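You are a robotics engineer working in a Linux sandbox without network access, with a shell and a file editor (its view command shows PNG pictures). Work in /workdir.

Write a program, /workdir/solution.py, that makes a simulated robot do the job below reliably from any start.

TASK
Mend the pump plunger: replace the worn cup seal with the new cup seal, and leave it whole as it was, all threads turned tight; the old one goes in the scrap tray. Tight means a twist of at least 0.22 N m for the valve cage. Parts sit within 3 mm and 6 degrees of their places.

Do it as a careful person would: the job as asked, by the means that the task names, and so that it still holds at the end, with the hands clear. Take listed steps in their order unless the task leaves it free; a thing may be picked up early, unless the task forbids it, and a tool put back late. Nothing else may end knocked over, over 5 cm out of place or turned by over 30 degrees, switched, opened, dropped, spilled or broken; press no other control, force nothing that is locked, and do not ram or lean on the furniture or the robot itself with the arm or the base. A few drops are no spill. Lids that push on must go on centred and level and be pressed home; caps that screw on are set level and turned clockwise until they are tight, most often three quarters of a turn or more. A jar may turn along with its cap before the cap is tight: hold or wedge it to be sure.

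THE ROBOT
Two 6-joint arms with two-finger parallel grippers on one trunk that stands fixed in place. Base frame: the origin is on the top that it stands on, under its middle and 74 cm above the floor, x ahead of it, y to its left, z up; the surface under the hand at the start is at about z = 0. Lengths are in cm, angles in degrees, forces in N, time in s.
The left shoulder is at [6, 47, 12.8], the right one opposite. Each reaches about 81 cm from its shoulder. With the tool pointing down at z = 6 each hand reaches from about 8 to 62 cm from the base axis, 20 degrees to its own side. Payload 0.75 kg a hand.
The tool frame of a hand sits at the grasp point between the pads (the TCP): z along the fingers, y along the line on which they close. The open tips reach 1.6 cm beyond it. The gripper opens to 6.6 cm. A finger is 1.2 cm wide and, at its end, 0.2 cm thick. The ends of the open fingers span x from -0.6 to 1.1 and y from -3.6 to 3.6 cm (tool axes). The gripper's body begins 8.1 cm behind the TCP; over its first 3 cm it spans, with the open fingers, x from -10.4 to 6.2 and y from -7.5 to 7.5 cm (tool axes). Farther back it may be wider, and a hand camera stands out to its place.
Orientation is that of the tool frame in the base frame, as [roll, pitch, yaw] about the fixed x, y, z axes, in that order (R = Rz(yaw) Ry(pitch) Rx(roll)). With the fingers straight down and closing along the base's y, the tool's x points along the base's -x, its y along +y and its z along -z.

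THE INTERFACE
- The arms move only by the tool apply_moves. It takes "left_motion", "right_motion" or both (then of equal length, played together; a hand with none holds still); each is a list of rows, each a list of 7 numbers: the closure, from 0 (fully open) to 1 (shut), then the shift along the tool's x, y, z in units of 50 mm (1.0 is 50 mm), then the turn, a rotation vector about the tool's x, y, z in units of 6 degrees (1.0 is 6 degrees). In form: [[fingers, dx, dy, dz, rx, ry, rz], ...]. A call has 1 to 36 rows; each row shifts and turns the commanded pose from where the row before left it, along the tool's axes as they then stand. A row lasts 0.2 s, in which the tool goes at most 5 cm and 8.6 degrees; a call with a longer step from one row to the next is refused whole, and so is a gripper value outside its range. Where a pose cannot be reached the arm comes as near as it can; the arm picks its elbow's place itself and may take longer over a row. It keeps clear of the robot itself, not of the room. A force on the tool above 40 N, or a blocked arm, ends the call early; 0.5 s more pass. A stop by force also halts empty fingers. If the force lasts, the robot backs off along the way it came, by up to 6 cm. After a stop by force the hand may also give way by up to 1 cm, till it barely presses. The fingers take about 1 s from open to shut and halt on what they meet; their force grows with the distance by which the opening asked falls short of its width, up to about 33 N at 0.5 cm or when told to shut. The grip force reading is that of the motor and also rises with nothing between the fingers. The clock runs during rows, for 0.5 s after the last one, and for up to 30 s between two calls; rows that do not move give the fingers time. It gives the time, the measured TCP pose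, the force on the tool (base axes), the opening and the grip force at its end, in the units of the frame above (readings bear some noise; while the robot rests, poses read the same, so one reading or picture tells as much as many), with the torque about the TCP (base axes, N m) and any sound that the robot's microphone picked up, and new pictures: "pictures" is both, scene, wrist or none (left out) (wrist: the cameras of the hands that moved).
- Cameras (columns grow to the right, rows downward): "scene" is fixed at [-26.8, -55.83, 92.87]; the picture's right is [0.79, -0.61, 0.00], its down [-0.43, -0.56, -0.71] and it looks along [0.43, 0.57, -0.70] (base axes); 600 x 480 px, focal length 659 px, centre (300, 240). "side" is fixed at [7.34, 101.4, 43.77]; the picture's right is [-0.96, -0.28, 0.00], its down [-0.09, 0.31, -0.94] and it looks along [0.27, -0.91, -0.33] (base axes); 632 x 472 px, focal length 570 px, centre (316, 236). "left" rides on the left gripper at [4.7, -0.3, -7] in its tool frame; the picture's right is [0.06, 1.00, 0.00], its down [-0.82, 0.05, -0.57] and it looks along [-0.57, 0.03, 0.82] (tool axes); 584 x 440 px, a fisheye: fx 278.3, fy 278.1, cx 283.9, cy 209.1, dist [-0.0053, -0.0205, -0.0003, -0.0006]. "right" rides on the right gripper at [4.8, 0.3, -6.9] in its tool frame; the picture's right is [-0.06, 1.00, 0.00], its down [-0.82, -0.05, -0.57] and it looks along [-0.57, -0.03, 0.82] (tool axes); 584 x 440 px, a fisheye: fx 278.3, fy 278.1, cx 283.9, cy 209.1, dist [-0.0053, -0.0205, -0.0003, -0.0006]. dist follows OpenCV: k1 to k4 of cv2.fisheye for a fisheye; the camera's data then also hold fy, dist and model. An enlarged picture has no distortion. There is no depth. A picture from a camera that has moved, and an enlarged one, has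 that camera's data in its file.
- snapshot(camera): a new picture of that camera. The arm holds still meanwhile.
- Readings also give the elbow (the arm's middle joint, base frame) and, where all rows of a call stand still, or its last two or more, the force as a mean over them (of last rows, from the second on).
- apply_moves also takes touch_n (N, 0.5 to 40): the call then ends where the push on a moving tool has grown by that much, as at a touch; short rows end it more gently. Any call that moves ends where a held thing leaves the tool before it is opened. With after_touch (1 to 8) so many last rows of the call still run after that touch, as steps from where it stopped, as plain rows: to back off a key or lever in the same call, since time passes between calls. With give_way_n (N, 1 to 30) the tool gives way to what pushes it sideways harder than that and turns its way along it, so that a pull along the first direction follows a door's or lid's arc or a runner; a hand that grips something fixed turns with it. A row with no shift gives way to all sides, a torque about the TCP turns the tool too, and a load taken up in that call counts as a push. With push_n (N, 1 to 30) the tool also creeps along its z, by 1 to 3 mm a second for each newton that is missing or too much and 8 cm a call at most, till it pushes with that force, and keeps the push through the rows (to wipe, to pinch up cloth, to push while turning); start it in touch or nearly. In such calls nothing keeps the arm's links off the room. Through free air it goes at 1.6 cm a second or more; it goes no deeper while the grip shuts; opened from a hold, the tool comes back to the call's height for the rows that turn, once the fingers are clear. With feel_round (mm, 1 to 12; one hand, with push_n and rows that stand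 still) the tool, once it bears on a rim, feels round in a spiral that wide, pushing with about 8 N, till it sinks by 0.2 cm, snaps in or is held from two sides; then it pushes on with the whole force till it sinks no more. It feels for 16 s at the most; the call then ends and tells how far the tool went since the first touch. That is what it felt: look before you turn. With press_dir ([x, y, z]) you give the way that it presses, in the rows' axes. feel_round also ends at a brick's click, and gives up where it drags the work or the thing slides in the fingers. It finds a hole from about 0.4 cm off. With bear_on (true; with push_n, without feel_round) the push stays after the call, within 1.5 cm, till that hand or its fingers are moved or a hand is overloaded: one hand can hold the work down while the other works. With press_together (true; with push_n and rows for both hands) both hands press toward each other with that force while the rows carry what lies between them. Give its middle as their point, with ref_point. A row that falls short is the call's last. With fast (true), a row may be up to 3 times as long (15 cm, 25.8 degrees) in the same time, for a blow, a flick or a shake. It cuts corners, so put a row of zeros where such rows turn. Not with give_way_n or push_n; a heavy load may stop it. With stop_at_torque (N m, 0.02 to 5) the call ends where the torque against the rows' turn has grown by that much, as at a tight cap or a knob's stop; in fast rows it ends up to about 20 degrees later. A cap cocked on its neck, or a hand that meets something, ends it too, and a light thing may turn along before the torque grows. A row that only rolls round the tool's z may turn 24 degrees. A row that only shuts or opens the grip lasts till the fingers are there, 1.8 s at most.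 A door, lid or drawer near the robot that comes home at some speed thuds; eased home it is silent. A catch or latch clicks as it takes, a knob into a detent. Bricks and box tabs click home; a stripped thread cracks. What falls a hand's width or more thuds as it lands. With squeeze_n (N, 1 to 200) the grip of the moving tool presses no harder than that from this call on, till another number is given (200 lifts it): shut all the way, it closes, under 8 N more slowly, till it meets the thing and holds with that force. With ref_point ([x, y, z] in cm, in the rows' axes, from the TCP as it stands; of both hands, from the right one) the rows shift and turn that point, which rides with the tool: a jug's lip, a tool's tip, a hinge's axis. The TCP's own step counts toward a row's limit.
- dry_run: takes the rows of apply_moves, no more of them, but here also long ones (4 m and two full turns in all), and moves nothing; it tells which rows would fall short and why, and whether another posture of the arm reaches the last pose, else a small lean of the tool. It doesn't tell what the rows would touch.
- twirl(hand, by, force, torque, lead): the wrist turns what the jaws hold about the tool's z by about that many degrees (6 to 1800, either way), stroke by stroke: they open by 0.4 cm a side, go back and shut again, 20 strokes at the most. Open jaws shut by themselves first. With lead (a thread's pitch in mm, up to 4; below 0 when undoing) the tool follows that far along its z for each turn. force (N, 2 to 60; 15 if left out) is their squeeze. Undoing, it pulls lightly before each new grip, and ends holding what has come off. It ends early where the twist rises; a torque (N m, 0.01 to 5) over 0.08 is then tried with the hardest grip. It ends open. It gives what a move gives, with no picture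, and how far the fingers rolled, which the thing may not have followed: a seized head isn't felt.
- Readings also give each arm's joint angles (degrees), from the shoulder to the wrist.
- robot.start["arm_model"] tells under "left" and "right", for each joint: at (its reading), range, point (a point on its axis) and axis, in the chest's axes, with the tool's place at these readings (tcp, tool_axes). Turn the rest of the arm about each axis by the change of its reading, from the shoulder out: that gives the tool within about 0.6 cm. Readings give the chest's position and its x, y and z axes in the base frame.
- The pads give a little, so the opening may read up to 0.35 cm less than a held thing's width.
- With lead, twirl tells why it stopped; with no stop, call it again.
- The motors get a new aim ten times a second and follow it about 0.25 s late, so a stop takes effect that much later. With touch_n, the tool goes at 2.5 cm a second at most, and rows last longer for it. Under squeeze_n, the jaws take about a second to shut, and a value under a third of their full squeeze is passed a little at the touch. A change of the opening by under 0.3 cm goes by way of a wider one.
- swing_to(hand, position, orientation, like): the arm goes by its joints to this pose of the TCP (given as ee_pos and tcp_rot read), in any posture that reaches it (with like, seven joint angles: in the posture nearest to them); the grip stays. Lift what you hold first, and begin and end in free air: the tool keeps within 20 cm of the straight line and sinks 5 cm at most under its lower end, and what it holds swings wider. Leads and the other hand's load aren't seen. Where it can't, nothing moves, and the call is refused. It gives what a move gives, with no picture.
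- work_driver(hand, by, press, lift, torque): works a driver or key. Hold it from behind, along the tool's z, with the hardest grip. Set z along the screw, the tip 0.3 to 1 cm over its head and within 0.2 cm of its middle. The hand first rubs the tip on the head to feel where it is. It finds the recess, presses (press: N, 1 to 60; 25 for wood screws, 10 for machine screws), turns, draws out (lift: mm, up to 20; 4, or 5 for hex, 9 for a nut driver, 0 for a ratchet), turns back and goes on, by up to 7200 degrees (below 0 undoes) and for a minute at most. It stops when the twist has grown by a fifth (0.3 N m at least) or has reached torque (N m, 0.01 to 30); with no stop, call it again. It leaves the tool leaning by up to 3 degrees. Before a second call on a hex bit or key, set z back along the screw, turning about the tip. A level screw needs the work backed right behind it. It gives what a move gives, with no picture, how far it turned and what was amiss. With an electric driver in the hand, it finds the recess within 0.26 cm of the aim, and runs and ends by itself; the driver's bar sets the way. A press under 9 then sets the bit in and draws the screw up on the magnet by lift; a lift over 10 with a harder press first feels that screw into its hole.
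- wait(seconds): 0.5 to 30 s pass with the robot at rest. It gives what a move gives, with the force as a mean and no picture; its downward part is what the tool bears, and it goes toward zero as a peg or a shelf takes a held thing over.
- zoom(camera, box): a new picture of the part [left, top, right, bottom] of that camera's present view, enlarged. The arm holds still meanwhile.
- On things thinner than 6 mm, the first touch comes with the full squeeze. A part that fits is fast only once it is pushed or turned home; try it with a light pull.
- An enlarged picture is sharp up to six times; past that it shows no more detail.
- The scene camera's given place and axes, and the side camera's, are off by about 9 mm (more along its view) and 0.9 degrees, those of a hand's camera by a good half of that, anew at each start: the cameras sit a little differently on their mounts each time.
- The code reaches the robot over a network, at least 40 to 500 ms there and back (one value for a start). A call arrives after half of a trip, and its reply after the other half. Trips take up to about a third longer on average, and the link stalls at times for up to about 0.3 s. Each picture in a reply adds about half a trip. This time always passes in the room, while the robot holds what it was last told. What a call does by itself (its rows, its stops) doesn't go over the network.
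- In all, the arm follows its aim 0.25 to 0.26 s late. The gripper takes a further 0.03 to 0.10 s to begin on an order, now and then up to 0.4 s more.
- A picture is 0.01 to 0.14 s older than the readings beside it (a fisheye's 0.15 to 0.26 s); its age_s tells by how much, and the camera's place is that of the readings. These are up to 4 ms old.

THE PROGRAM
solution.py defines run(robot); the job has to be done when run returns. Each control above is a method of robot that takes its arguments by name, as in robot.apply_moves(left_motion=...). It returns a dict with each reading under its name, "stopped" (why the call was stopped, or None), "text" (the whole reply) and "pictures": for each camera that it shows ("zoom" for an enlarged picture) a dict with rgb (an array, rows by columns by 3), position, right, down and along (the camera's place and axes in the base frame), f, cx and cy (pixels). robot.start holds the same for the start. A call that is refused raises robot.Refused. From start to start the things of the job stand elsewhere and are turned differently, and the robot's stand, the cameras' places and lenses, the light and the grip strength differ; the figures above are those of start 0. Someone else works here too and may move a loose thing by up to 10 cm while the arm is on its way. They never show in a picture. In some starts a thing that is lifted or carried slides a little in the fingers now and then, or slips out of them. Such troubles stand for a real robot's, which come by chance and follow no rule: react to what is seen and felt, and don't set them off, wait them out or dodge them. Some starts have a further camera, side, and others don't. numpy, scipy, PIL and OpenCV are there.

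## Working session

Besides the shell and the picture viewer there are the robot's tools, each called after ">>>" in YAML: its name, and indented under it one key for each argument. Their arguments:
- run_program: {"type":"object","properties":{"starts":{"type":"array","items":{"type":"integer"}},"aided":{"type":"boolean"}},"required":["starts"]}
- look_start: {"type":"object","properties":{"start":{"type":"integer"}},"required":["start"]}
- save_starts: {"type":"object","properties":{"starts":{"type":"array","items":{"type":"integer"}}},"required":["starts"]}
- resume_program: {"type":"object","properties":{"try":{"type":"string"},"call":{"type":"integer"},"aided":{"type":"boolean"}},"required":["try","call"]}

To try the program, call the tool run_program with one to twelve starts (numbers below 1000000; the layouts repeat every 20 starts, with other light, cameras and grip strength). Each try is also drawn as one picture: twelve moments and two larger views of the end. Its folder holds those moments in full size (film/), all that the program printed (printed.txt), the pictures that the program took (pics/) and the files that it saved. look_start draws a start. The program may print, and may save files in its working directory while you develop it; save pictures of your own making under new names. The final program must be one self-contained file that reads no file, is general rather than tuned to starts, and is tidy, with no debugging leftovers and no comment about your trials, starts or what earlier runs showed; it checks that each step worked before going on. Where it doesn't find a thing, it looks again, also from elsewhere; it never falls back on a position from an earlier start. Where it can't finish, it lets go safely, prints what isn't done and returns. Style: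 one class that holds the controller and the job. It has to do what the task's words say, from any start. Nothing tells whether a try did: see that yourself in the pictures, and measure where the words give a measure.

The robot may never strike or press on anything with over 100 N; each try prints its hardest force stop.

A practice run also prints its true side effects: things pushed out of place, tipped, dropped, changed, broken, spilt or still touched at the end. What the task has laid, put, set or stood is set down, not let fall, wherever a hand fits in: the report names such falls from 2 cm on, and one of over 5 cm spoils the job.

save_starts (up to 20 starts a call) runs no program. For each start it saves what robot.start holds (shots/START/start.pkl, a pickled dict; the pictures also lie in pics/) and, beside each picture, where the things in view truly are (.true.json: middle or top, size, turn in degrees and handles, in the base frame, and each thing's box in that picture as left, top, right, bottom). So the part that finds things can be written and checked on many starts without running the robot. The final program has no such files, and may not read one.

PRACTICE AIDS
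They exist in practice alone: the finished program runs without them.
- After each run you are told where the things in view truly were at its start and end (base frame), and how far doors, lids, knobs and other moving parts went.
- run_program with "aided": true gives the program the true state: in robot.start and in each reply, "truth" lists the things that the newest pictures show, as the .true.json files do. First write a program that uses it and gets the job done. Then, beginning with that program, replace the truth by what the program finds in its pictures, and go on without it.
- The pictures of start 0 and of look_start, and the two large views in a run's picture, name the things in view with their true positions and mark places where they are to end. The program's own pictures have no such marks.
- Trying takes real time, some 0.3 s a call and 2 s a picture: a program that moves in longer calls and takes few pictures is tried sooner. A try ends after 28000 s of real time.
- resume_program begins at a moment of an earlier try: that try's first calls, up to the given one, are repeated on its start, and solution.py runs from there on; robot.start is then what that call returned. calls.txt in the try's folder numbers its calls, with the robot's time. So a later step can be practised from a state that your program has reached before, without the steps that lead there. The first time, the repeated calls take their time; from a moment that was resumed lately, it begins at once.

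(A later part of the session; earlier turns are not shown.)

View /tmp/a.png

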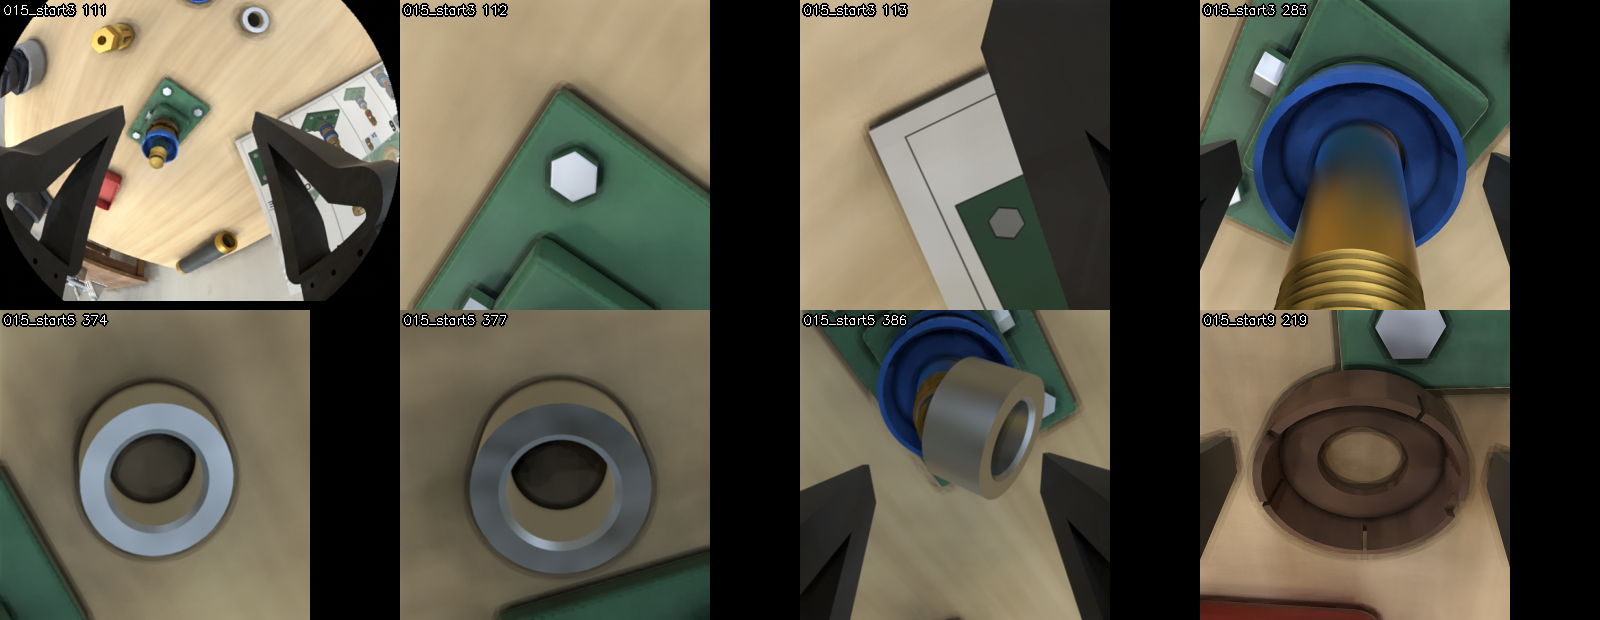

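```bash
cd /workdir; wc -l src/*.py; cat tools/final.sh tools/build.sh; cat src/a_head.py src/b_move.py
```

```text
  242 src/a_head.py
   84 src/b_move.py
  262 src/c_see.py
   62 src/collect.py
  174 src/d_parts.py
  101 src/dev.py
   31 src/drop.py
  157 src/e_room.py
   37 src/exp1.py
   70 src/exp2.py
   86 src/exp3.py
   11 src/exp4.py
   16 src/exp5.py
  204 src/f_handle.py
    4 src/full.py
  150 src/g_job.py
 1691 total
#!/bin/sh
cd /workdir; (cat src/[a-h]_*.py; printf '\n\ndef run(robot):\n    PlungerRepair(robot).run()\n') > solution.py; python3 -m py_compile solution.py
#!/bin/sh
cd /workdir; cat src/[a-h]_*.py src/dev.py "$@" > solution.py; python3 -m py_compile solution.py
"""Replaces the worn cup seal of the pump plunger. Lengths are in cm."""
from contextlib import suppress
from functools import partial

import cv2
import numpy as np
from scipy.ndimage import gaussian_filter, gaussian_filter1d, maximum_filter
from scipy.spatial.distance import cdist
from scipy.spatial.transform import Rotation


class PlungerRepair:
    HANDS = ("left", "right")
    JOINTS = [0, 1, 3, 4, 5, 6]
    UP = np.array([0, 0, 1.0])
    CORNERS = np.array([[1, 1, 1], [-1, 1, 1], [-1, -1, 1], [1, -1, 1]])

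    # The gripper: tips beyond the TCP, middle of the pads, widest opening, and the opening asked in a grip.
    TIP, PAD, SPAN, SHUT = 1.6, 0.3, 6.6, 2.3
    WRIST, STRETCH = 20.0, 60.2
    # How far the gripper stands out from its axis at each height above its tips.
    BULK = np.array([[0, 7, 8, 40], [3.6, 7, 10.6, 11]])
    # The height taken for whatever may stand where the table has not been seen.
    TALLEST = 27

    # Expected spread of an arm's errors: joint offsets, sag, camera shift, camera turn, base shift.
    ARM_SPREAD = np.r_[np.radians([2, 1.5, 1.5, 4, 3, 3, .015, .015]), [.8] * 3, np.radians([.4] * 3), [.15] * 3]
    PLATE_SPREAD = np.array([5, 5, .15, .3])

    # Lightness, yellowness and greenness of each material, measured from the table's.
    COLOURS = {"wood": (0, 0, 0), "brass": (-.6, .46, .33), "grey": (-.2, -.42, -.12), "blue": (-.9, -1.5, -.2),
               "brown": (-.9, .03, -.18), "red": (-.9, .5, -.95), "green": (-.8, -.48, .44), "black": (-1.7, -.26, -.08)}

    # Each part: its section (radius, height) and the corners of it that show as edges; its colour and how much of it
    # has that colour at least; the score of a fit that counts as a match; the tilts at which it comes to rest; its least
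    # width between the jaws; and the heights above its foot of the fingertips or, in a leaning grip, of the pads.
    SEAL = {"section": [(1.18, .1), (2.42, 0), (2.525, 1.4), (2, .49), (1.18, .49)],
            "edges": [0, 1, 2, 4], "colour": "blue", "tinted": .7, "match": .62,
            "rests": (0, 180, 85), "width": 4.85, "tips": .35, "waist": 1.0}
    PARTS = {
        "new seal": SEAL,
        "sound seal": SEAL,
        "worn seal": dict(SEAL, colour="brown"),
        "spacer": {"section": [(1.15, .16), (1.3, 0), (1.89, 0), (1.89, 1.58), (2.3, 1.58), (2.3, 2.6), (1.155, 2.6)],
                   "edges": [1, 2, 4, 5, 6], "colour": "brass", "tinted": .6, "match": .58,
                   "rests": (0, 180, 75), "width": 3.78, "tips": 1.4, "waist": 2.0},
        "pressure ring": {"section": [(1.15, .16), (1.9, 0), (1.9, 2), (1.15, 1.84)],
                          "edges": [0, 1, 2, 3], "colour": "grey", "tinted": .3, "match": .6,
                          "rests": (0, 90), "width": 3.8, "tips": 1.3, "waist": 1.0},
        "valve cage": {"section": [(1.1, .1), (1.9, 0), (1.9, 1.4), (1.15, 1.4), (1.15, 4.45), (1.9, 4.45), (1.9, 4.95),
                                   (1.45, 4.95), (1.45, 7.1), (.6, 7.1), (.6, 4.45), (1.1, 4.45)],
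                       "edges": [1, 2, 5, 6, 9], "colour": "brass", "tinted": .6, "match": .48,
                       "rests": (0, 180, 91), "width": 2.92, "tips": 5.5, "waist": 6.2}}
    CAGE = "valve cage"
    SEATS = (3.8, 4.2, 6.8, 7.2, 9.2)
    STEM_TOP, CAGE_TOP, HEX = 12.0, 16.3, 1.7
    THREAD, PITCH = 0.8, 0.2
    PLATE, TRAY, TRAY_FLOOR = np.array([4.484, 6.488, .66]), np.array([6.5, 5.0, 2.8]), 0.4
    # The twist to be read at the wrist, whose own friction shows in it, for a cage tight beyond 0.22 N m.
    TIGHT = 0.42

    def __init__(self, robot):
        self.robot = robot
        self.state = robot.start
        self.arms = {h: self.build_arm(h) for h in self.HANDS}
        self.aim = {h: self.read(h) for h in self.HANDS}
        self.grip = {h: 0.0 for h in self.HANDS}
        self.error = {h: np.zeros(17) for h in self.HANDS}
        self.mount = {h: np.linalg.inv(self.read(h)) @ self.camera_pose(robot.start["pictures"][h]) for h in self.HANDS}
        self.wood = {}
        self.sightings = []
        self.skyline = np.full(self.grid(0).shape[:2], self.TALLEST, np.uint8)
        self.plate = self.tray = self.pose()
        self.seat = {}
        self.place = {}
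        self.held = {}
        self.working = None
        self.doing = "looking over the table"

    # ---- geometry ----

    @staticmethod
    def unit(vector):
        return vector / np.linalg.norm(vector)

    @staticmethod
    def turn(vector):
        return cv2.Rodrigues(np.asarray(vector, float))[0]

    @staticmethod
    def turn_vector(matrix):
        return Rotation.from_matrix(matrix).as_rotvec()

    @staticmethod
    def pose(position=(0, 0, 0), axes=np.eye(3)):
        pose = np.eye(4)
        pose[:3, :3], pose[:3, 3] = axes, position
        return pose

    @staticmethod
    def carry(pose, points):
        return np.asarray(points) @ pose[:3, :3].T + pose[:3, 3]

    def nudged(self, pose, shift=(0, 0, 0), turn=(0, 0, 0)):
        """The pose shifted, and turned about its own origin, in base axes."""
        return self.pose(pose[:3, 3] + shift, self.turn(turn) @ pose[:3, :3])

    def gap(self, goal, pose):
        """The shift and turn, in base axes, that take pose to goal."""
        return np.r_[goal[:3, 3] - pose[:3, 3], self.turn_vector(goal[:3, :3] @ pose[:3, :3].T)]

    # ---- arm model ----

    def build_arm(self, hand):
        model = self.robot.start["arm_model"][hand]
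        chest = self.pose(self.robot.start["chest position"], np.transpose(self.robot.start["chest axes"]))
        axes = np.array(model["axis"])[self.JOINTS] @ chest[:3, :3].T
        tool = Rotation.from_matrix(np.transpose(model["tool_axes"])).as_matrix()
        return {"at": np.radians(model["at"])[self.JOINTS],
                "range": np.radians(model["range"])[self.JOINTS],
                "points": self.carry(chest, np.array(model["point"])[self.JOINTS]),
                "axes": axes / np.linalg.norm(axes, axis=1)[:, None],
                "tool": chest @ self.pose(model["tcp"], tool)}

    def forward(self, hand, angles):
        """The tool's pose at these joint angles, and its Jacobian."""
        arm, chain, axes, points = self.arms[hand], np.eye(4), [], []
        for axis, point, angle in zip(arm["axes"], arm["points"], angles - arm["at"]):
            axes.append(chain[:3, :3] @ axis)
            points.append(self.carry(chain, point))
            turn = self.turn(axis * angle)
            chain = chain @ self.pose(point - turn @ point, turn)
        tool = chain @ arm["tool"]
        return tool, np.vstack([np.cross(axes, tool[:3, 3] - points).T, np.transpose(axes)])

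    def inverse(self, hand, pose):
        """The joint angles, elbow up, that bring the tool to or near this pose."""
        angles, pose = self.arms[hand]["at"].copy(), self.in_reach(hand, pose, 0)
        weight = np.repeat([1, 20], 3)
        for _ in range(40):
            tool, jacobian = self.forward(hand, angles)
            jacobian = jacobian * weight[:, None]
            miss = self.gap(pose, tool) * weight
            if np.abs(miss).max() < 1e-3:
                break
            if abs(miss[3:] @ tool[:3, 2]) > 10:
                angles[5] += miss[3:] @ jacobian[3:, 5] / 400
                continue
            step = np.linalg.solve(jacobian.T @ jacobian + .05 * np.eye(6), jacobian.T @ miss)
            angles += step * min(1, .4 / np.abs(step).max())
            angles[2] = max(angles[2], np.radians(13))
        angles[5] = (angles[5] + np.pi) % (2 * np.pi) - np.pi
        return angles

    def joint_errors(self, hand, angles):
        """How the offsets and the sag under the arm's weight show in each joint (6 x 8)."""
        levers = self.forward(hand, angles)[1][2]
        sag = np.zeros((6, 2))
        sag[1, 0], sag[2, 1] = levers[1] + 45, levers[2] + 29
        return np.hstack([np.eye(6), sag])

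    def read(self, hand):
        axes = Rotation.from_euler("xyz", self.state[hand + "_tcp_rot"], degrees=True).as_matrix()
        return self.pose(self.state[hand + "_ee_pos"], axes)

    def corrected(self, hand, pose, sign=1):
        """The true pose for a read one, or with sign -1 the read pose for a true one."""
        angles = self.inverse(hand, pose)
        offset = self.joint_errors(hand, angles) @ self.error[hand][:8]
        change = self.forward(hand, angles + sign * offset)[0] @ np.linalg.inv(self.forward(hand, angles)[0])
        return self.nudged(change @ pose, sign * self.error[hand][14:])

    def tool(self, hand):
        return self.corrected(hand, self.read(hand))

    def true_mount(self, hand):
        return self.nudged(self.mount[hand], self.error[hand][8:11], self.error[hand][11:14])

    def shoulder(self, hand):
        return self.arms[hand]["points"][1]

    def outward(self, hand, position):
        """The level direction from the shoulder to a position."""
        return self.unit(np.r_[np.asarray(position)[:2] - self.shoulder(hand)[:2], 0])

    def downward(self, hand, position, twist=0.0):
        """The tool pointing down, its camera toward the shoulder, then turned anticlockwise by twist degrees."""
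        x = self.turn([0, 0, np.radians(twist)]) @ -self.outward(hand, position)
        return self.pose(position, np.column_stack([x, np.cross([0, 0, -1], x), [0, 0, -1]]))

    def twist(self, hand, pose):
        """A pose's turn about the vertical, in degrees, as downward() takes it."""
        back = -self.outward(hand, pose[:3, 3])
        return np.degrees(np.arctan2(np.cross(back, pose[:3, 0])[2], back @ pose[:3, 0]))

    def distance(self, hand, position):
        return np.linalg.norm(np.asarray(position)[..., :2] - self.shoulder(hand)[:2], axis=-1)

    def nearest(self, position):
        return min(self.HANDS, key=lambda hand: self.distance(hand, position))

    def other(self, hand):
        return self.HANDS[hand == "left"]

    def in_reach(self, hand, pose, spare=.9):
        """The pose, drawn in toward the shoulder if the wrist cannot get out that far."""
        wrist = self.carry(pose, -self.WRIST * self.UP)
        most = np.sqrt((self.STRETCH - spare) ** 2 - (wrist - self.shoulder(hand))[2] ** 2)
        return self.nudged(pose, -self.outward(hand, wrist) * max(self.distance(hand, wrist) - most, 0))

    def calibrate(self):
        """Fits both arms' errors and the base plate's pose to all sightings of the plate and the fingertips."""
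        spread = np.r_[self.ARM_SPREAD, self.ARM_SPREAD, self.PLATE_SPREAD]
        for _ in range(4):
            values = np.r_[self.error["left"], self.error["right"], 0, 0, self.plate[2, 3], 0]
            normal, slope = np.diag(spread ** -2.0), values / spread ** 2
            for hand, angles, seen, weight in self.sightings:
                mount, error = self.true_mount(hand), self.error[hand]
                rows = np.zeros((6, len(spread)))
                own = rows[:, 17 * self.HANDS.index(hand):][:, :17]
                tool = expected = np.eye(4)
                if angles is not None:
                    errors = self.joint_errors(hand, angles)
                    tool, jacobian = self.forward(hand, angles + errors @ error[:8])
                    expected = self.nudged(self.plate, -error[14:])
                found = tool @ mount @ seen
                if angles is not None:
                    jacobian[:3] += np.cross(jacobian[3:].T, found[:3, 3] - tool[:3, 3]).T
                    own[:, :8], own[:3, 14:] = jacobian @ errors, np.eye(3)
                    rows[[0, 1, 2, 5], [34, 35, 36, 37]] = -1
                own[:3, 8:11] = own[3:, 11:14] = tool[:3, :3]
                own[:3, 11:14] = np.cross(tool[:3, :3].T, found[:3, 3] - (tool @ mount)[:3, 3]).T
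                miss = self.gap(found, expected)
                trust = weight / (1 + miss @ weight @ miss / 400) ** .5
                normal += rows.T @ trust @ rows
                slope += rows.T @ trust @ miss
            step = -np.linalg.solve(normal, slope)
            self.error = {"left": self.error["left"] + step[:17], "right": self.error["right"] + step[17:34]}
            self.plate = self.nudged(self.plate, step[34:37], [0, 0, step[37]])
            if np.abs(step / spread).max() < .02:
                break


    # ---- motion ----

    def row(self, hand, aim):
        """The row that takes the commanded pose to aim."""
        step = np.linalg.inv(self.aim[hand]) @ aim
        self.aim[hand] = aim
        return [float(v) for v in (self.grip[hand], *step[:3, 3] / 5, *np.degrees(self.turn_vector(step[:3, :3])) / 6)]

    def send(self, hand, aims, **options):
        """Plays commanded poses, one a row; False if the robot stopped early."""
        for first in range(0, len(aims), 36):
            rows = [self.row(hand, aim) for aim in aims[first:first + 36]]
            self.state = self.robot.apply_moves(**{hand + "_motion": rows}, **options)
            if self.state["stopped"] or "out of reach" in self.state["text"]:
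                self.halt(hand)
                return False
        return True

    def halt(self, hand):
        """Takes the present pose for the commanded one. After a row that fell short, the robot must be told so too."""
        self.aim[hand] = self.read(hand)
        if not self.state["stopped"]:
            position, orientation, like = (self.state[hand + key] for key in ("_ee_pos", "_tcp_rot", "_joint angles"))
            with suppress(self.robot.Refused):
                self.state = self.robot.swing_to(hand=hand, position=position, orientation=orientation, like=like)

    def line(self, hand, start, end, pace):
        """Poses on a straight line, pace cm a row, the wrist turning within its range."""
        first, last = self.inverse(hand, start), self.inverse(hand, end)

        def axes(part):
            return self.forward(hand, first + (last - first) * part)[0][:3, :3]

        swing = 6 * max(np.linalg.norm(self.turn_vector(axes(k / 6).T @ axes((k + 1) / 6))) for k in range(6))
        count = int(max(np.linalg.norm(end[:3, 3] - start[:3, 3]) / pace, np.degrees(swing) / 7)) + 1
        rest = np.array([self.turn_vector(start[:3, :3] @ axes(0).T), self.turn_vector(end[:3, :3] @ axes(1).T)])
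        return [self.pose(start[:3, 3] * (1 - part) + end[:3, 3] * part, self.turn([1 - part, part] @ rest) @ axes(part))
                for part in np.arange(1, count + 1) / count]

    def friction(self, hand, angles):
        """By how much each joint's command must lead to move it down or up its scale."""
        lever = -self.forward(hand, angles)[1][2, 1]
        return np.radians([[-.1, -.55 - .022 * lever, -.35, -.1, -.2, -.1], [.05, .25, .25, .15, .15, .1]])

    def go(self, hand, *goals, pace=2.5):
        """Moves through true poses; the command leads each joint by its friction."""
        path = [self.read(hand)]
        for goal in goals:
            path += self.line(hand, path[-1], self.corrected(hand, self.in_reach(hand, goal), -1), pace)
        angles = [self.inverse(hand, pose) for pose in path]
        lead, aims = self.inverse(hand, self.aim[hand]) - angles[0], [self.aim[hand]]
        for before, after in zip(angles, angles[1:]):
            step, band = after - before, self.friction(hand, after)
            inside = np.clip(lead, *band)
            fading = np.exp(-np.degrees(np.abs(step)) / np.where((lead - inside) * step > 0, 3, .3))
            lead = np.clip(inside + [1, 4, 1, 1, 1, 1] * step, *band) + (lead - inside) * fading
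            aim = self.forward(hand, after + lead)[0]
            short = (np.linalg.norm(self.gap(aim, aims[-1]).reshape(2, 3), axis=1) < [4.9, np.radians(8.4)]).all()
            aims += [aim] if short else self.line(hand, aims[-1], aim, 4)
        return self.send(hand, aims[1:] + aims[-1:])

    def settle(self, hand, goal, across=.1, along=.2, tries=6):
        """Works the tool through the joints' friction to a true pose."""
        for _ in range(tries):
            lack = self.gap(goal, self.tool(hand))
            if np.hypot(*lack[:2]) < across and abs(lack[2]) < along and np.degrees(np.linalg.norm(lack[3:])) < 1.2:
                return True
            self.go(hand, goal, pace=1.0)
        return False

    def roll(self, hand, degrees, rise=0.0, pace=23.0, **options):
        """Turns the tool about its own axis, anticlockwise as seen from behind it."""
        count = int(abs(degrees) / pace) + 1
        start = self.aim[hand]
        return self.send(hand, [start @ self.pose([0, 0, -rise * part], self.turn([0, 0, -np.radians(degrees) * part]))
                                for part in np.arange(1, count + 1) / count], **options)

    def set_fingers(self, hand, opening):
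        """Moves the fingers, the arm's command eased to where the joints' friction holds it still."""
        self.grip[hand] = 1 - opening / self.SPAN
        angles = self.inverse(hand, self.read(hand))
        eased = self.forward(hand, angles + self.friction(hand, angles).mean(0))[0]
        return self.send(hand, self.line(hand, self.aim[hand], eased, 4) + [eased])
```

```bash
cd /workdir; cat src/c_see.py src/d_parts.py
```

```text
    # ---- cameras ----

    def camera_pose(self, picture):
        axes = np.column_stack([picture["right"], picture["down"], picture["along"]])
        return self.pose(picture["position"], Rotation.from_matrix(axes).as_matrix())

    def posed(self, view):
        """The view with the true poses of its hand and camera."""
        tool = self.corrected(view["hand"], view["read"])
        return dict(view, tool=tool, pose=tool @ self.true_mount(view["hand"]))

    def view(self, hand, picture):
        """A picture with its camera's pose and, for each pixel, its tones and the material it is most like."""
        image = picture["rgb"].astype(np.float32)
        tones = np.log(cv2.GaussianBlur(image, (0, 0), .8) + 8) @ np.float32([[1 / 3, 1, -1], [1 / 3, 0, 2], [1 / 3, -1, -1]])
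        if hand not in self.wood:
            self.wood[hand] = np.median(tones[(tones > [4.2, .22, 0]).all(2)], 0)
        tones -= self.wood[hand]
        unlike = [(tones - np.float32(colour)) ** 2 @ np.float32([.12, 1, 5]) for colour in self.COLOURS.values()]
        return self.posed(dict(picture, hand=hand, image=image, tones=tones * np.float32([45, 70, 50]), material=np.uint8(np.argmin(unlike, 0)),
                               read=self.camera_pose(picture) @ np.linalg.inv(self.mount[hand]), opening=self.state[hand + "_opening"]))

    def look(self, hand):
        return self.view(hand, self.robot.snapshot(camera=hand)["pictures"][hand])

    def look_at(self, hand, points, margin=12):
        """An enlarged picture of these points from a hand's camera."""
        lens = dict(self.robot.start["pictures"][hand], pose=self.tool(hand) @ self.true_mount(hand))
        pixels, size = self.project(lens, np.asarray(points)), np.array(lens["rgb"].shape[1::-1])
        low = np.clip(pixels.min(0) - margin, 0, size - 60)
        high = np.clip(pixels.max(0) + margin, low + 60, size)
        return self.view(hand, self.robot.zoom(camera=hand, box=[int(v) for v in (*low, *high)])["pictures"]["zoom"])

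    @staticmethod
    def scale(view, pose):
        """Pixels per cm at a pose."""
        return view["f"] / max((pose - view["pose"])[:3, 3] @ view["pose"][:3, 2], 1)

    def toned(self, view, pose):
        """The view with its tones for an image, no finer than 30 pixels a cm at this pose."""
        factor = min(30 / self.scale(view, pose), 1)
        resized = {key: cv2.resize(view[key], None, fx=factor, fy=factor, interpolation=way) for key, way in
                   (("rgb", cv2.INTER_AREA), ("tones", cv2.INTER_AREA), ("material", cv2.INTER_NEAREST))}
        return dict(view, **resized, **{key: view[key] * factor for key in ("f", "fy", "cx", "cy") if key in view}, image=resized["tones"])

    @staticmethod
    def project(view, points):
        local = (points - view["pose"][:3, 3]) @ view["pose"][:3, :3]
        if view.get("model") == "fisheye":
            radius = np.hypot(local[..., 0], local[..., 1]) + 1e-9
            angle = np.minimum(np.arctan2(radius, local[..., 2]), 1.4)
            scale = angle * np.polyval([*view["dist"][::-1], 1], angle ** 2) / radius
        else:
            scale = 1 / np.maximum(local[..., 2], 1e-3)
        return local[..., :2] * scale[..., None] * [view["f"], view.get("fy", view["f"])] + [view["cx"] - .5, view["cy"] - .5]

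    @staticmethod
    def sample(image, pixels):
        pixels = np.clip(pixels, -9, 9999).astype(np.float32)
        return cv2.remap(image, pixels[..., 0], pixels[..., 1], cv2.INTER_LINEAR, borderMode=cv2.BORDER_REPLICATE)

    @staticmethod
    def framed(view, pixels, margin=3):
        return ((pixels > margin) & (pixels < np.array(view["rgb"].shape[1::-1]) - 1 - margin)).all(-1)

    def coloured(self, view, *colours):
        return np.isin(view["material"], [list(self.COLOURS).index(colour) for colour in colours]).astype(np.uint8)

    @staticmethod
    def grid(height, step=1.0):
        """Points all over the work area at one height."""
        x, y = np.meshgrid(np.arange(-14, 66, step), np.arange(-52, 52.1, step), indexing="ij")
        return np.dstack([x, y, np.full_like(x, height)])

    def seen_through(self, view, mask, points):
        """The mask's value in the direction of each point; nought outside the picture."""
        pixels = self.project(view, points)
        return self.sample(mask.astype(np.float32), pixels) * self.framed(view, pixels)

    def patches(self, view, colour, radius, height):
        """The middles of patches of this colour and about this size that lie on the table, the best first."""
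        points = self.grid(height, .4)
        own = self.seen_through(view, self.coloured(view, colour), points)
        wood = self.seen_through(view, self.coloured(view, "wood", "red", "green"), points)
        inner = gaussian_filter(own, .7 * radius / .4)
        score = (inner - gaussian_filter(own, 1.6 * radius / .4)) * gaussian_filter(wood, 1.6 * radius / .4) ** 2
        peaks = (inner == maximum_filter(inner, int(radius / .4) | 1)) & (score > .02)
        return points[peaks][np.argsort(-score[peaks])]

    def footprint(self, view, colour, box, least=.42):
        """The pose of a box of this colour (half length, half width, height) on the table, or None if none shows."""
        solid = np.float32(self.coloured(view, colour)) - self.coloured(view, "wood")
        points = self.grid(0, .25)
        solid = np.minimum(*(self.seen_through(view, solid, points + height * self.UP) for height in (0, box[2])))
        near, best = np.mgrid[-40:41, -40:41].transpose(1, 2, 0) * .25, None
        for yaw in np.radians(range(-90, 90, 4)):
            outside = (np.abs(near @ self.turn(yaw * self.UP)[:2, :2]) - box[:2]).max(2)
            kernel = np.clip(-8 * outside, -1, 1) * (outside < 1.3)
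            _, score, _, (column, row) = cv2.minMaxLoc(cv2.filter2D(solid, -1, kernel / np.abs(kernel).sum()))
            if score > least:
                best, least = self.pose(points[row, column], self.turn(yaw * self.UP)), score
        return best

    # ---- outlines: rows of point, direction along the edge, and the colour that fades across it ----

    @staticmethod
    def polygon(corners, count, colour=(0, 0, 0), closed=True):
        corners = np.asarray(corners, float)
        sides = (np.roll(corners, -1, 0) - corners)[:len(corners) - (not closed)]
        parts = np.arange(1, count + 1) / (count + 1)
        points = (corners[:len(sides), None] + sides[:, None] * parts[:, None]).reshape(-1, 3)
        return np.hstack([points, np.repeat(sides, count, 0), np.tile(colour, (len(points), 1))])

    @staticmethod
    def circle(radius, height, count):
        angles = np.arange(count) * 2 * np.pi / count
        return np.column_stack([radius * np.cos(angles), radius * np.sin(angles), np.full(count, height)])

    @staticmethod
    def hidden(points, eye, cylinders):
        """Which points lie behind upright cylinders (radius, foot, top) about the origin."""
        ray, result = eye - points, np.zeros(len(points), bool)
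        nearest = -(points[:, :2] * ray[:, :2]).sum(1) / (ray[:, :2] ** 2).sum(1)
        for radius, foot, top in cylinders:
            enter, leave = np.sort(np.clip((np.array([[foot], [top]]) - points[:, 2]) / (ray[:, 2] + 1e-9), 0, 1), 0)
            passing = points[:, :2] + np.clip(nearest, enter, leave)[:, None] * ray[:, :2]
            result |= (np.linalg.norm(passing, axis=1) < radius) & (leave > enter)
        return result

    def behind_fingers(self, view, points):
        """Which points the fingers hide from their own camera."""
        into_tool = np.linalg.inv(view["tool"])
        eye, points = self.carry(into_tool, view["pose"][:3, 3]), self.carry(into_tool, points)
        back = np.arange(-.1, 7, .1)
        part = (self.TIP - back - eye[2]) / np.maximum(points[:, 2:] - eye[2], .1)
        x, y = eye[0] + part * (points[:, :1] - eye[0]), eye[1] + part * (points[:, 1:2] - eye[1])
        depth = np.abs(y) - view["opening"] / 2
        return ((part < 1) & (depth > -.08) & (depth < .25 + .48 * back)
                & (x > -.25 - .33 * back) & (x < .98 + .2 * back)).any(1)

    def behind_hand(self, view, points):
        """Which points the fingers, or the part in them, hide."""
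        result = self.behind_fingers(view, points)
        if view["hand"] in self.held:
            name, hold = self.held[view["hand"]]
            into_part = np.linalg.inv(view["tool"] @ hold)
            radius, height = self.size(name)
            result |= self.hidden(self.carry(into_part, points), self.carry(into_part, view["pose"][:3, 3]), [(radius + .15, -.1, height)])
        return result

    def finger_outline(self, opening):
        edges = []
        for side in (1, -1):
            front, back = np.array([.86, opening / 2, self.TIP]), np.array([-.14, opening / 2, self.TIP])
            outer = front + [0, .134, 0]
            for line in ((outer + [.25, .6, -1.3], outer), (front, back), (back, back + [-.52, .133, -1.6])):
                edges.append(self.polygon((np.array(line) * [1, side, 1])[::side], 10, (-1, 0, 0), closed=False))
        return np.vstack(edges)

    def plate_outline(self):
        edges = [self.polygon(self.CORNERS * self.PLATE, 30, (-.92, 1, 0))]
        for x in (-3, 3):
            for y in (-5, 5):
                edges.append(self.polygon(self.circle(.707, 1.31, 6) + [x, y, 0], 2, (1, 0, 0)))
        return np.vstack(edges)

    def edge_normals(self, view, pose, edges):
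        pixels = self.project(view, self.carry(pose, edges[:, :3]))
        along = self.project(view, self.carry(pose, edges[:, :3] + 1e-3 * edges[:, 3:6])) - pixels
        return pixels, along[:, ::-1] * [-1, 1] / (np.linalg.norm(along, axis=1)[:, None] + 1e-12)

    def find_edges(self, image, pixels, normals, colours, reach):
        """For each pixel the offset along its normal to the best edge within reach, and that edge's strength."""
        offsets = np.arange(-reach - 3, reach + 3.1, .5)
        profile = self.sample(image, pixels[:, None] + normals[:, None] * offsets[:, None])
        fading = -2 * gaussian_filter1d(profile, 1.8, axis=1, order=1)
        strength = np.where(colours.any(1)[:, None], (fading * colours[:, None]).sum(2), np.linalg.norm(fading, axis=2))
        before, middle, after = strength[:, 5:-7], strength[:, 6:-6], strength[:, 7:-5]
        peaks = np.where((middle >= before) & (middle >= after), middle, 0)
        best = np.arange(len(pixels)), (peaks / (1 + (offsets[6:-6] / reach) ** 2)).argmax(1)
        fine = (before[best] - after[best]) / (4 * (before[best] - 2 * middle[best] + after[best]) - 1e-9)
        return offsets[6:-6][best[1]] + np.clip(fine, -.5, .5), peaks[best]

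    def fit(self, view, outline, pose, stiffness, reaches):
        """Fits a thing's pose so that its outline (a function of the pose) lies on the picture's edges.

        Gives the pose, its information matrix and the share of the outline that was found."""
        guess, information, share = pose, np.zeros((6, 6)), 0.0
        for reach in reaches:
            edges = outline(pose)
            edges = edges[self.framed(view, self.project(view, self.carry(pose, edges[:, :3])))]
            if len(edges) < 12:
                return pose, information, 0.0
            pixels, normals = self.edge_normals(view, pose, edges)
            offsets, strength = self.find_edges(view["image"], pixels, normals, edges[:, 6:], reach)
            found = strength > 2
            if found.sum() < 12:
                return pose, information, 0.0
            points, offsets = self.carry(pose, edges[found, :3]), offsets[found]
            across = (self.project(view, points + np.eye(4, 3)[:, None] * 1e-3) * normals[found]).sum(2)
            slope = (across[:3] - across[3]).T * 1e3
            rows, pull, miss = np.hstack([slope, np.cross(points - pose[:3, 3], slope)]), stiffness @ self.gap(guess, pose), offsets
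            for floor in (reach / 2, reach / 4, .5, .5):
                weighted = rows.T / (max(floor, 1.5 * np.median(np.abs(miss))) ** 2 + miss ** 2)
                information = weighted @ rows
                step = np.linalg.solve(information + stiffness, pull + weighted @ offsets)
                miss = offsets - rows @ step
            pose, share = self.nudged(pose, step[:3], step[3:]), (np.abs(miss) < 1.3).sum() / len(found)
        return pose, information, share

    def levelled(self, pose, height):
        """The pose stood upright at this height."""
        return self.pose([*pose[:2, 3], height], self.turn(self.UP * np.arctan2(pose[1, 0], pose[0, 0])))

    @staticmethod
    def stiffness(cm, degrees):
        return np.diag(np.r_[np.broadcast_to(cm, 3), np.radians(np.broadcast_to(degrees, 3))] ** -2.0)

    # ---- calibration ----

    def record(self, hand, view, angles, pose, information):
        spread = 4 * np.linalg.inv(information + self.stiffness(10, 30)) + np.linalg.inv(self.stiffness(.025, .06))
        self.sightings.append((hand, angles, np.linalg.inv(view["pose"]) @ pose, np.linalg.inv(spread)))
        self.calibrate()

    def sight_fingers(self, hand):
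        """Finds the fingertips in their own camera, which tells where that camera sits."""
        edges = self.finger_outline(self.state[hand + "_opening"])
        view = dict(self.look_at(hand, self.carry(self.tool(hand), edges[:, :3]), 45), pose=self.true_mount(hand))
        fits = [self.fit(view, lambda _: edges, self.pose([x, y, 0]), self.stiffness(1, .4), (50, 25, 12, 6, 3))
                for x in (-.8, 0, .8) for y in (-.8, 0, .8)]
        pose, information, share = max(fits, key=lambda fit: fit[2])
        if share > .6:
            self.record(hand, view, None, pose, information)
        return share > .6

    def sight_plate(self, hand, guess):
        """Finds the base plate in a hand's camera, near a guess, and refines the calibration by it."""
        edges = self.plate_outline()
        stack = [(2.7, 3.2, 8.3), (2.0, 8.3, self.CAGE_TOP)]
        view = self.look_at(hand, self.carry(guess, edges[:, :3]), 16)

        def outline(pose):
            eye = self.carry(np.linalg.inv(pose), view["pose"][:3, 3])
            return edges[~self.hidden(edges[:, :3], eye, stack) & ~self.behind_hand(view, self.carry(pose, edges[:, :3]))]

        fits = [self.fit(view, outline, guess, self.stiffness(1, 3), (*wide, 12, 6, 3, 3)) for wide in ((), (40, 24))]
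        pose, information, share = max(fits, key=lambda fit: fit[2])
        if share < .7 or len(outline(pose)) < 50:
            return False
        if all(angles is None for _, angles, _, _ in self.sightings):
            self.plate = self.levelled(pose, 0)
        self.record(hand, view, self.inverse(hand, view["read"]), pose, information)
        return True

    def spot_plate(self, view):
        """Looks for the base plate in a wide view just taken, and sights it."""
        guess = self.footprint(view, "green", self.PLATE)
        if guess is not None and guess[:3, 0] @ self.plate[:3, 0] < 0:
            guess = self.nudged(guess, turn=np.pi * self.UP)
        return guess is not None and self.sight_plate(view["hand"], guess)

    # ---- seeing the parts and the tray ----

    def size(self, name):
        """A part's radius and height."""
        return np.max(self.PARTS[name]["section"], 0)

    def hull(self, name, pose):
        """Points all round a part."""
        return self.carry(pose, np.vstack([self.circle(radius, height, 12) for radius, height in self.PARTS[name]["section"]]))

    def middle(self, name, pose):
        return self.carry(pose, self.UP * self.size(name)[1] / 2)

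    def spins(self, name):
        """The turns about its own axis at which a part looks different: the cage alone has a hexagon."""
        return (0, .35, -.35) if name == self.CAGE else (0,)

    def off_axis(self, position):
        """The distance from the plunger's axis."""
        return np.linalg.norm(position[:2] - self.plate[:2, 3])

    def on_stem(self, pose):
        return self.off_axis(pose[:3, 3]) < .8 and pose[2, 2] > .9 and pose[2, 3] < self.STEM_TOP

    def in_sight(self, view, name, pose, points, behind=-.1):
        """Which of a part's own points show past the stem, the fingers and the part itself, taken from so far behind them."""
        section = np.round(np.multiply(self.PARTS[name]["section"], 50) + [0, 10]).astype(np.int32)
        solid = cv2.erode(cv2.fillPoly(np.zeros((400, 150), np.uint8), [section], 1), np.ones((3, 3)))
        rays = self.carry(np.linalg.inv(pose), view["pose"][:3, 3]) - points
        passed = points[:, None] + (rays / np.linalg.norm(rays, axis=1)[:, None])[:, None] * np.arange(-behind, 5, .1)[:, None]
        rows = np.clip(passed[..., 2] * 50 + 10.5, 0, 399).astype(int)
        columns = np.minimum(np.hypot(passed[..., 0], passed[..., 1]) * 50 + .5, 149).astype(int)
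        points, foot = self.carry(pose, points), self.plate[:3, 3]
        behind_stem = self.hidden(points - foot, view["pose"][:3, 3] - foot, [(1.03, self.SEATS[0], self.STEM_TOP - .3)])
        return ~(solid[rows, columns].any(1) | behind_stem | self.behind_fingers(view, points))

    def part_outline(self, view, name, pose):
        """The edges of a part that show in this view."""
        section, eye = np.array(self.PARTS[name]["section"]), self.carry(np.linalg.inv(pose), view["pose"][:3, 3])
        rings = np.vstack([self.circle(radius, height, int(18 * radius)) for radius, height in section[self.PARTS[name]["edges"]]])
        edges = [np.hstack([rings, np.cross(self.UP, rings), np.zeros_like(rings)])]
        if name == self.CAGE:
            edges.append(self.polygon(self.circle(self.HEX, self.size(name)[1], 6), 8))
        for low, high in zip(section, section[1:]):
            if min(low[0], high[0]) > 1.8 and high[1] > low[1] + .5 and np.hypot(*eye[:2]) > 3 * low[0]:
                for side in (1, -1):
                    angle = np.arctan2(eye[1], eye[0]) + side * np.arccos(low[0] / np.hypot(*eye[:2]))
                    ends = [[radius * np.cos(angle), radius * np.sin(angle), height] for radius, height in (low, high)]
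                    edges.append(self.polygon(ends, 3, closed=False))
        edges = np.vstack(edges)
        # Rubber shows no sharp inner edges, so a seal is fitted by its silhouette alone.
        return edges[self.in_sight(view, name, pose, edges[:, :3], 5 if "seal" in name else -.1)]

    def colour_share(self, view, name, pose, shifts=((0, 0, 0),)):
        """How much of what shows of a part has its colour, for each of these shifts of it."""
        strips = self.polygon(np.insert(self.PARTS[name]["section"], 1, 0, 1), 2)[:, :6].reshape(-1, 2, 3)
        points, along = np.vstack([strips @ self.turn(self.UP * step * np.pi / 8) for step in range(16)]).transpose(1, 0, 2)
        rays = self.carry(np.linalg.inv(pose), view["pose"][:3, 3]) - points
        areas = np.abs((np.cross(along, np.cross(self.UP, points)) * rays).sum(1)) * self.in_sight(view, name, pose, points)
        coloured = self.seen_through(view, self.coloured(view, self.PARTS[name]["colour"]), self.carry(pose, points)[:, None] + shifts)
        return areas @ coloured / (areas.sum() + 1)

    def align(self, view, name, pose, span):
        """The pose shifted across the view, by up to span cm, to where the part meets the most edges and its colour."""
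        edges = self.part_outline(view, name, pose)
        if len(edges) < 12:
            return pose
        step = max(span * self.scale(view, pose) / 14, 1.2)
        shifts = np.mgrid[-14:15, -14:15].reshape(2, -1).T * span / 14 @ view["pose"][:3, :2].T
        tried = self.project(view, self.carry(pose, edges[:, :3])[:, None] + shifts)
        image, across = cv2.GaussianBlur(view["image"], (0, 0), step / 2), self.edge_normals(view, pose, edges)[1][:, None] * step
        strength = np.linalg.norm(self.sample(image, tried - across) - self.sample(image, tried + across), axis=2)
        return self.nudged(pose, shifts[(np.tanh(strength / 14).mean(0) + self.colour_share(view, name, pose, shifts)).argmax()])

    def fit_part(self, view, name, guesses, stiffness, enough=.85, span=1.0, rounds=1):
        """The best fit of a part from these guesses: how well it has the part's edges and colour, and its pose.

        Each further round starts anew from poses scattered about the best fits."""
        view, chance = self.toned(view, guesses[0]), np.random.default_rng(0)
        if "seal" in name:
            view["image"] = view["image"] * np.float32([.2, 1, 2])
        outline, fits = partial(self.part_outline, view, name), []
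        for _ in range(rounds + 1):
            for guess in guesses:
                spin = np.r_[0, 0, 0, .2 * guess[:3, 2]]
                loosened = np.linalg.inv(np.linalg.inv(stiffness) + np.outer(spin, spin))
                pose, _, share = self.fit(view, outline, self.align(view, name, guess, span), loosened, (7, 4, 3, 2))
                fits.append((share * min(self.colour_share(view, name, pose)[0] / self.PARTS[name]["tinted"], 1), pose))
                if fits[-1][0] > enough:
                    return fits[-1]
            fits.sort(key=lambda fit: -fit[0])
            span, guesses = .8, [self.nudged(pose, *chance.normal(0, .35 * np.diag(stiffness).reshape(2, 3) ** -.5))
                                 for score, pose in fits[:4] * 6 if score > .3]
        return fits[0]

    def resting_poses(self, view, name, middle, tilts):
        """The poses, at these tilts, of a part on the table that is seen in the direction of this point."""
        eye, height, poses = view["pose"][:3, 3], self.size(name)[1], []
        for tilt in np.radians(tilts):
            for yaw in np.linspace(0, 2 * np.pi, int(20 * np.sin(tilt) + 1.5), endpoint=False):
                for spin in self.spins(name):
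                    pose = self.pose(axes=Rotation.from_euler("zyz", [spin, tilt, yaw]).as_matrix()) @ self.pose(-height / 2 * self.UP)
                    level = -self.hull(name, pose)[:, 2].min()
                    poses.append(self.nudged(pose, eye + (middle - eye) * (eye[2] - level) / (eye[2] - middle[2])))
        return poses

    def fit_loose(self, view, name, spot):
        """The best fit of a part that stands or lies on the table near a spot or, if that fits better, leans there."""
        rests = self.PARTS[name]["rests"]
        flat = self.fit_part(view, name, self.resting_poses(view, name, spot, rests), self.stiffness([1, 1, .3], [.5, .5, 15]), .9, 2.2, 3)
        if not .25 < flat[0] < .85:
            return flat
        leaning = self.fit_part(view, name, self.resting_poses(view, name, spot, range(14, max(rests) - 9, 19)),
                                self.stiffness([1, 1, .5], [12, 12, 15]), .9, 2.2, 3)
        return leaning if leaning[0] > flat[0] + .1 else flat

    def spot_part(self, hand, name):
        """Looks over the table for a part from where the hand is; True if it was found."""
        part, (radius, height) = self.PARTS[name], self.size(name)
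        wide = self.look(hand)
        self.carve(wide)
        spots = list(self.patches(wide, part["colour"], radius + .3, min(height, 3) * .6)[:6])
        if name in self.place:
            spots.sort(key=lambda spot: np.linalg.norm(spot[:2] - self.place[name][:2, 3]) > 4)
        alike = [self.middle(other, pose) for other, pose in self.place.items()
                 if other != name and self.PARTS[other]["colour"] == part["colour"]]
        best = part["match"]
        for spot in spots:
            ray = self.unit(spot - wide["pose"][:3, 3])
            if best < .75 and all(np.linalg.norm(np.cross(middle - spot, ray)) > 1.8 for middle in alike):
                view = self.look_at(hand, spot + self.circle(1.5 + max(radius, height * .7), 0, 8), 6)
                score, pose = self.fit_loose(view, name, spot)
                middle = self.middle(name, pose)
                if score > best and self.off_axis(middle) > 3.5 and all(np.linalg.norm(middle - other) > 1.3 for other in alike):
                    best, self.place[name] = score, pose
        return best > part["match"]

    def check_part(self, hand, name, *guesses):
        """Looks whether a part is at one of these poses, and notes just where it is."""
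        view = self.look_at(hand, np.vstack([self.hull(name, guess) for guess in guesses]), 25)
        score, pose = self.fit_part(view, name, guesses, self.stiffness(.3, [1.5, 1.5, 10]))
        there = score > self.PARTS[name]["match"] and min(np.linalg.norm((pose - guess)[:3, 3]) for guess in guesses) < 1
        if there:
            self.place[name] = pose
        return there

    def holds(self, hand):
        return hand in self.held and self.state[hand + "_opening"] > self.SHUT + .25

    def check_hold(self, hand):
        """Measures how the part sits in the fingers; False if it has left them."""
        if self.holds(hand):
            name, hold = self.held[hand]
            view = self.look_at(hand, self.hull(name, self.tool(hand) @ hold), 35)
            spins = [self.pose(axes=self.turn(self.UP * yaw)) for yaw in self.spins(name)]
            if "seal" in name or name == "spacer":
                spins.append(self.pose(self.UP * self.size(name)[1], np.diag([1, -1, -1])))
            slides = [self.pose()] + [self.pose([0, 0, .4], self.turn([0, pitch, 0])) for pitch in (0, .2, -.2, .4, -.4)]
            guesses = [view["tool"] @ slide @ hold @ spin for slide in slides for spin in spins]
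            score, pose = self.fit_part(view, name, guesses, self.stiffness(.4, 4))
            if score > self.PARTS[name]["match"]:
                self.held[hand] = name, np.linalg.inv(view["tool"]) @ pose
            self.state = self.robot.wait(seconds=.5)
        return self.holds(hand)

    def spot_tray(self, view, least=.7):
        found = self.footprint(view, "red", self.TRAY, least)
        self.tray = self.tray if found is None else found
        return found is not None

    def in_tray(self, name):
        middle = self.middle(name, np.linalg.inv(self.tray) @ self.place[name])
        return (np.abs(middle) < self.TRAY - [2, 2, .6]).all()
```

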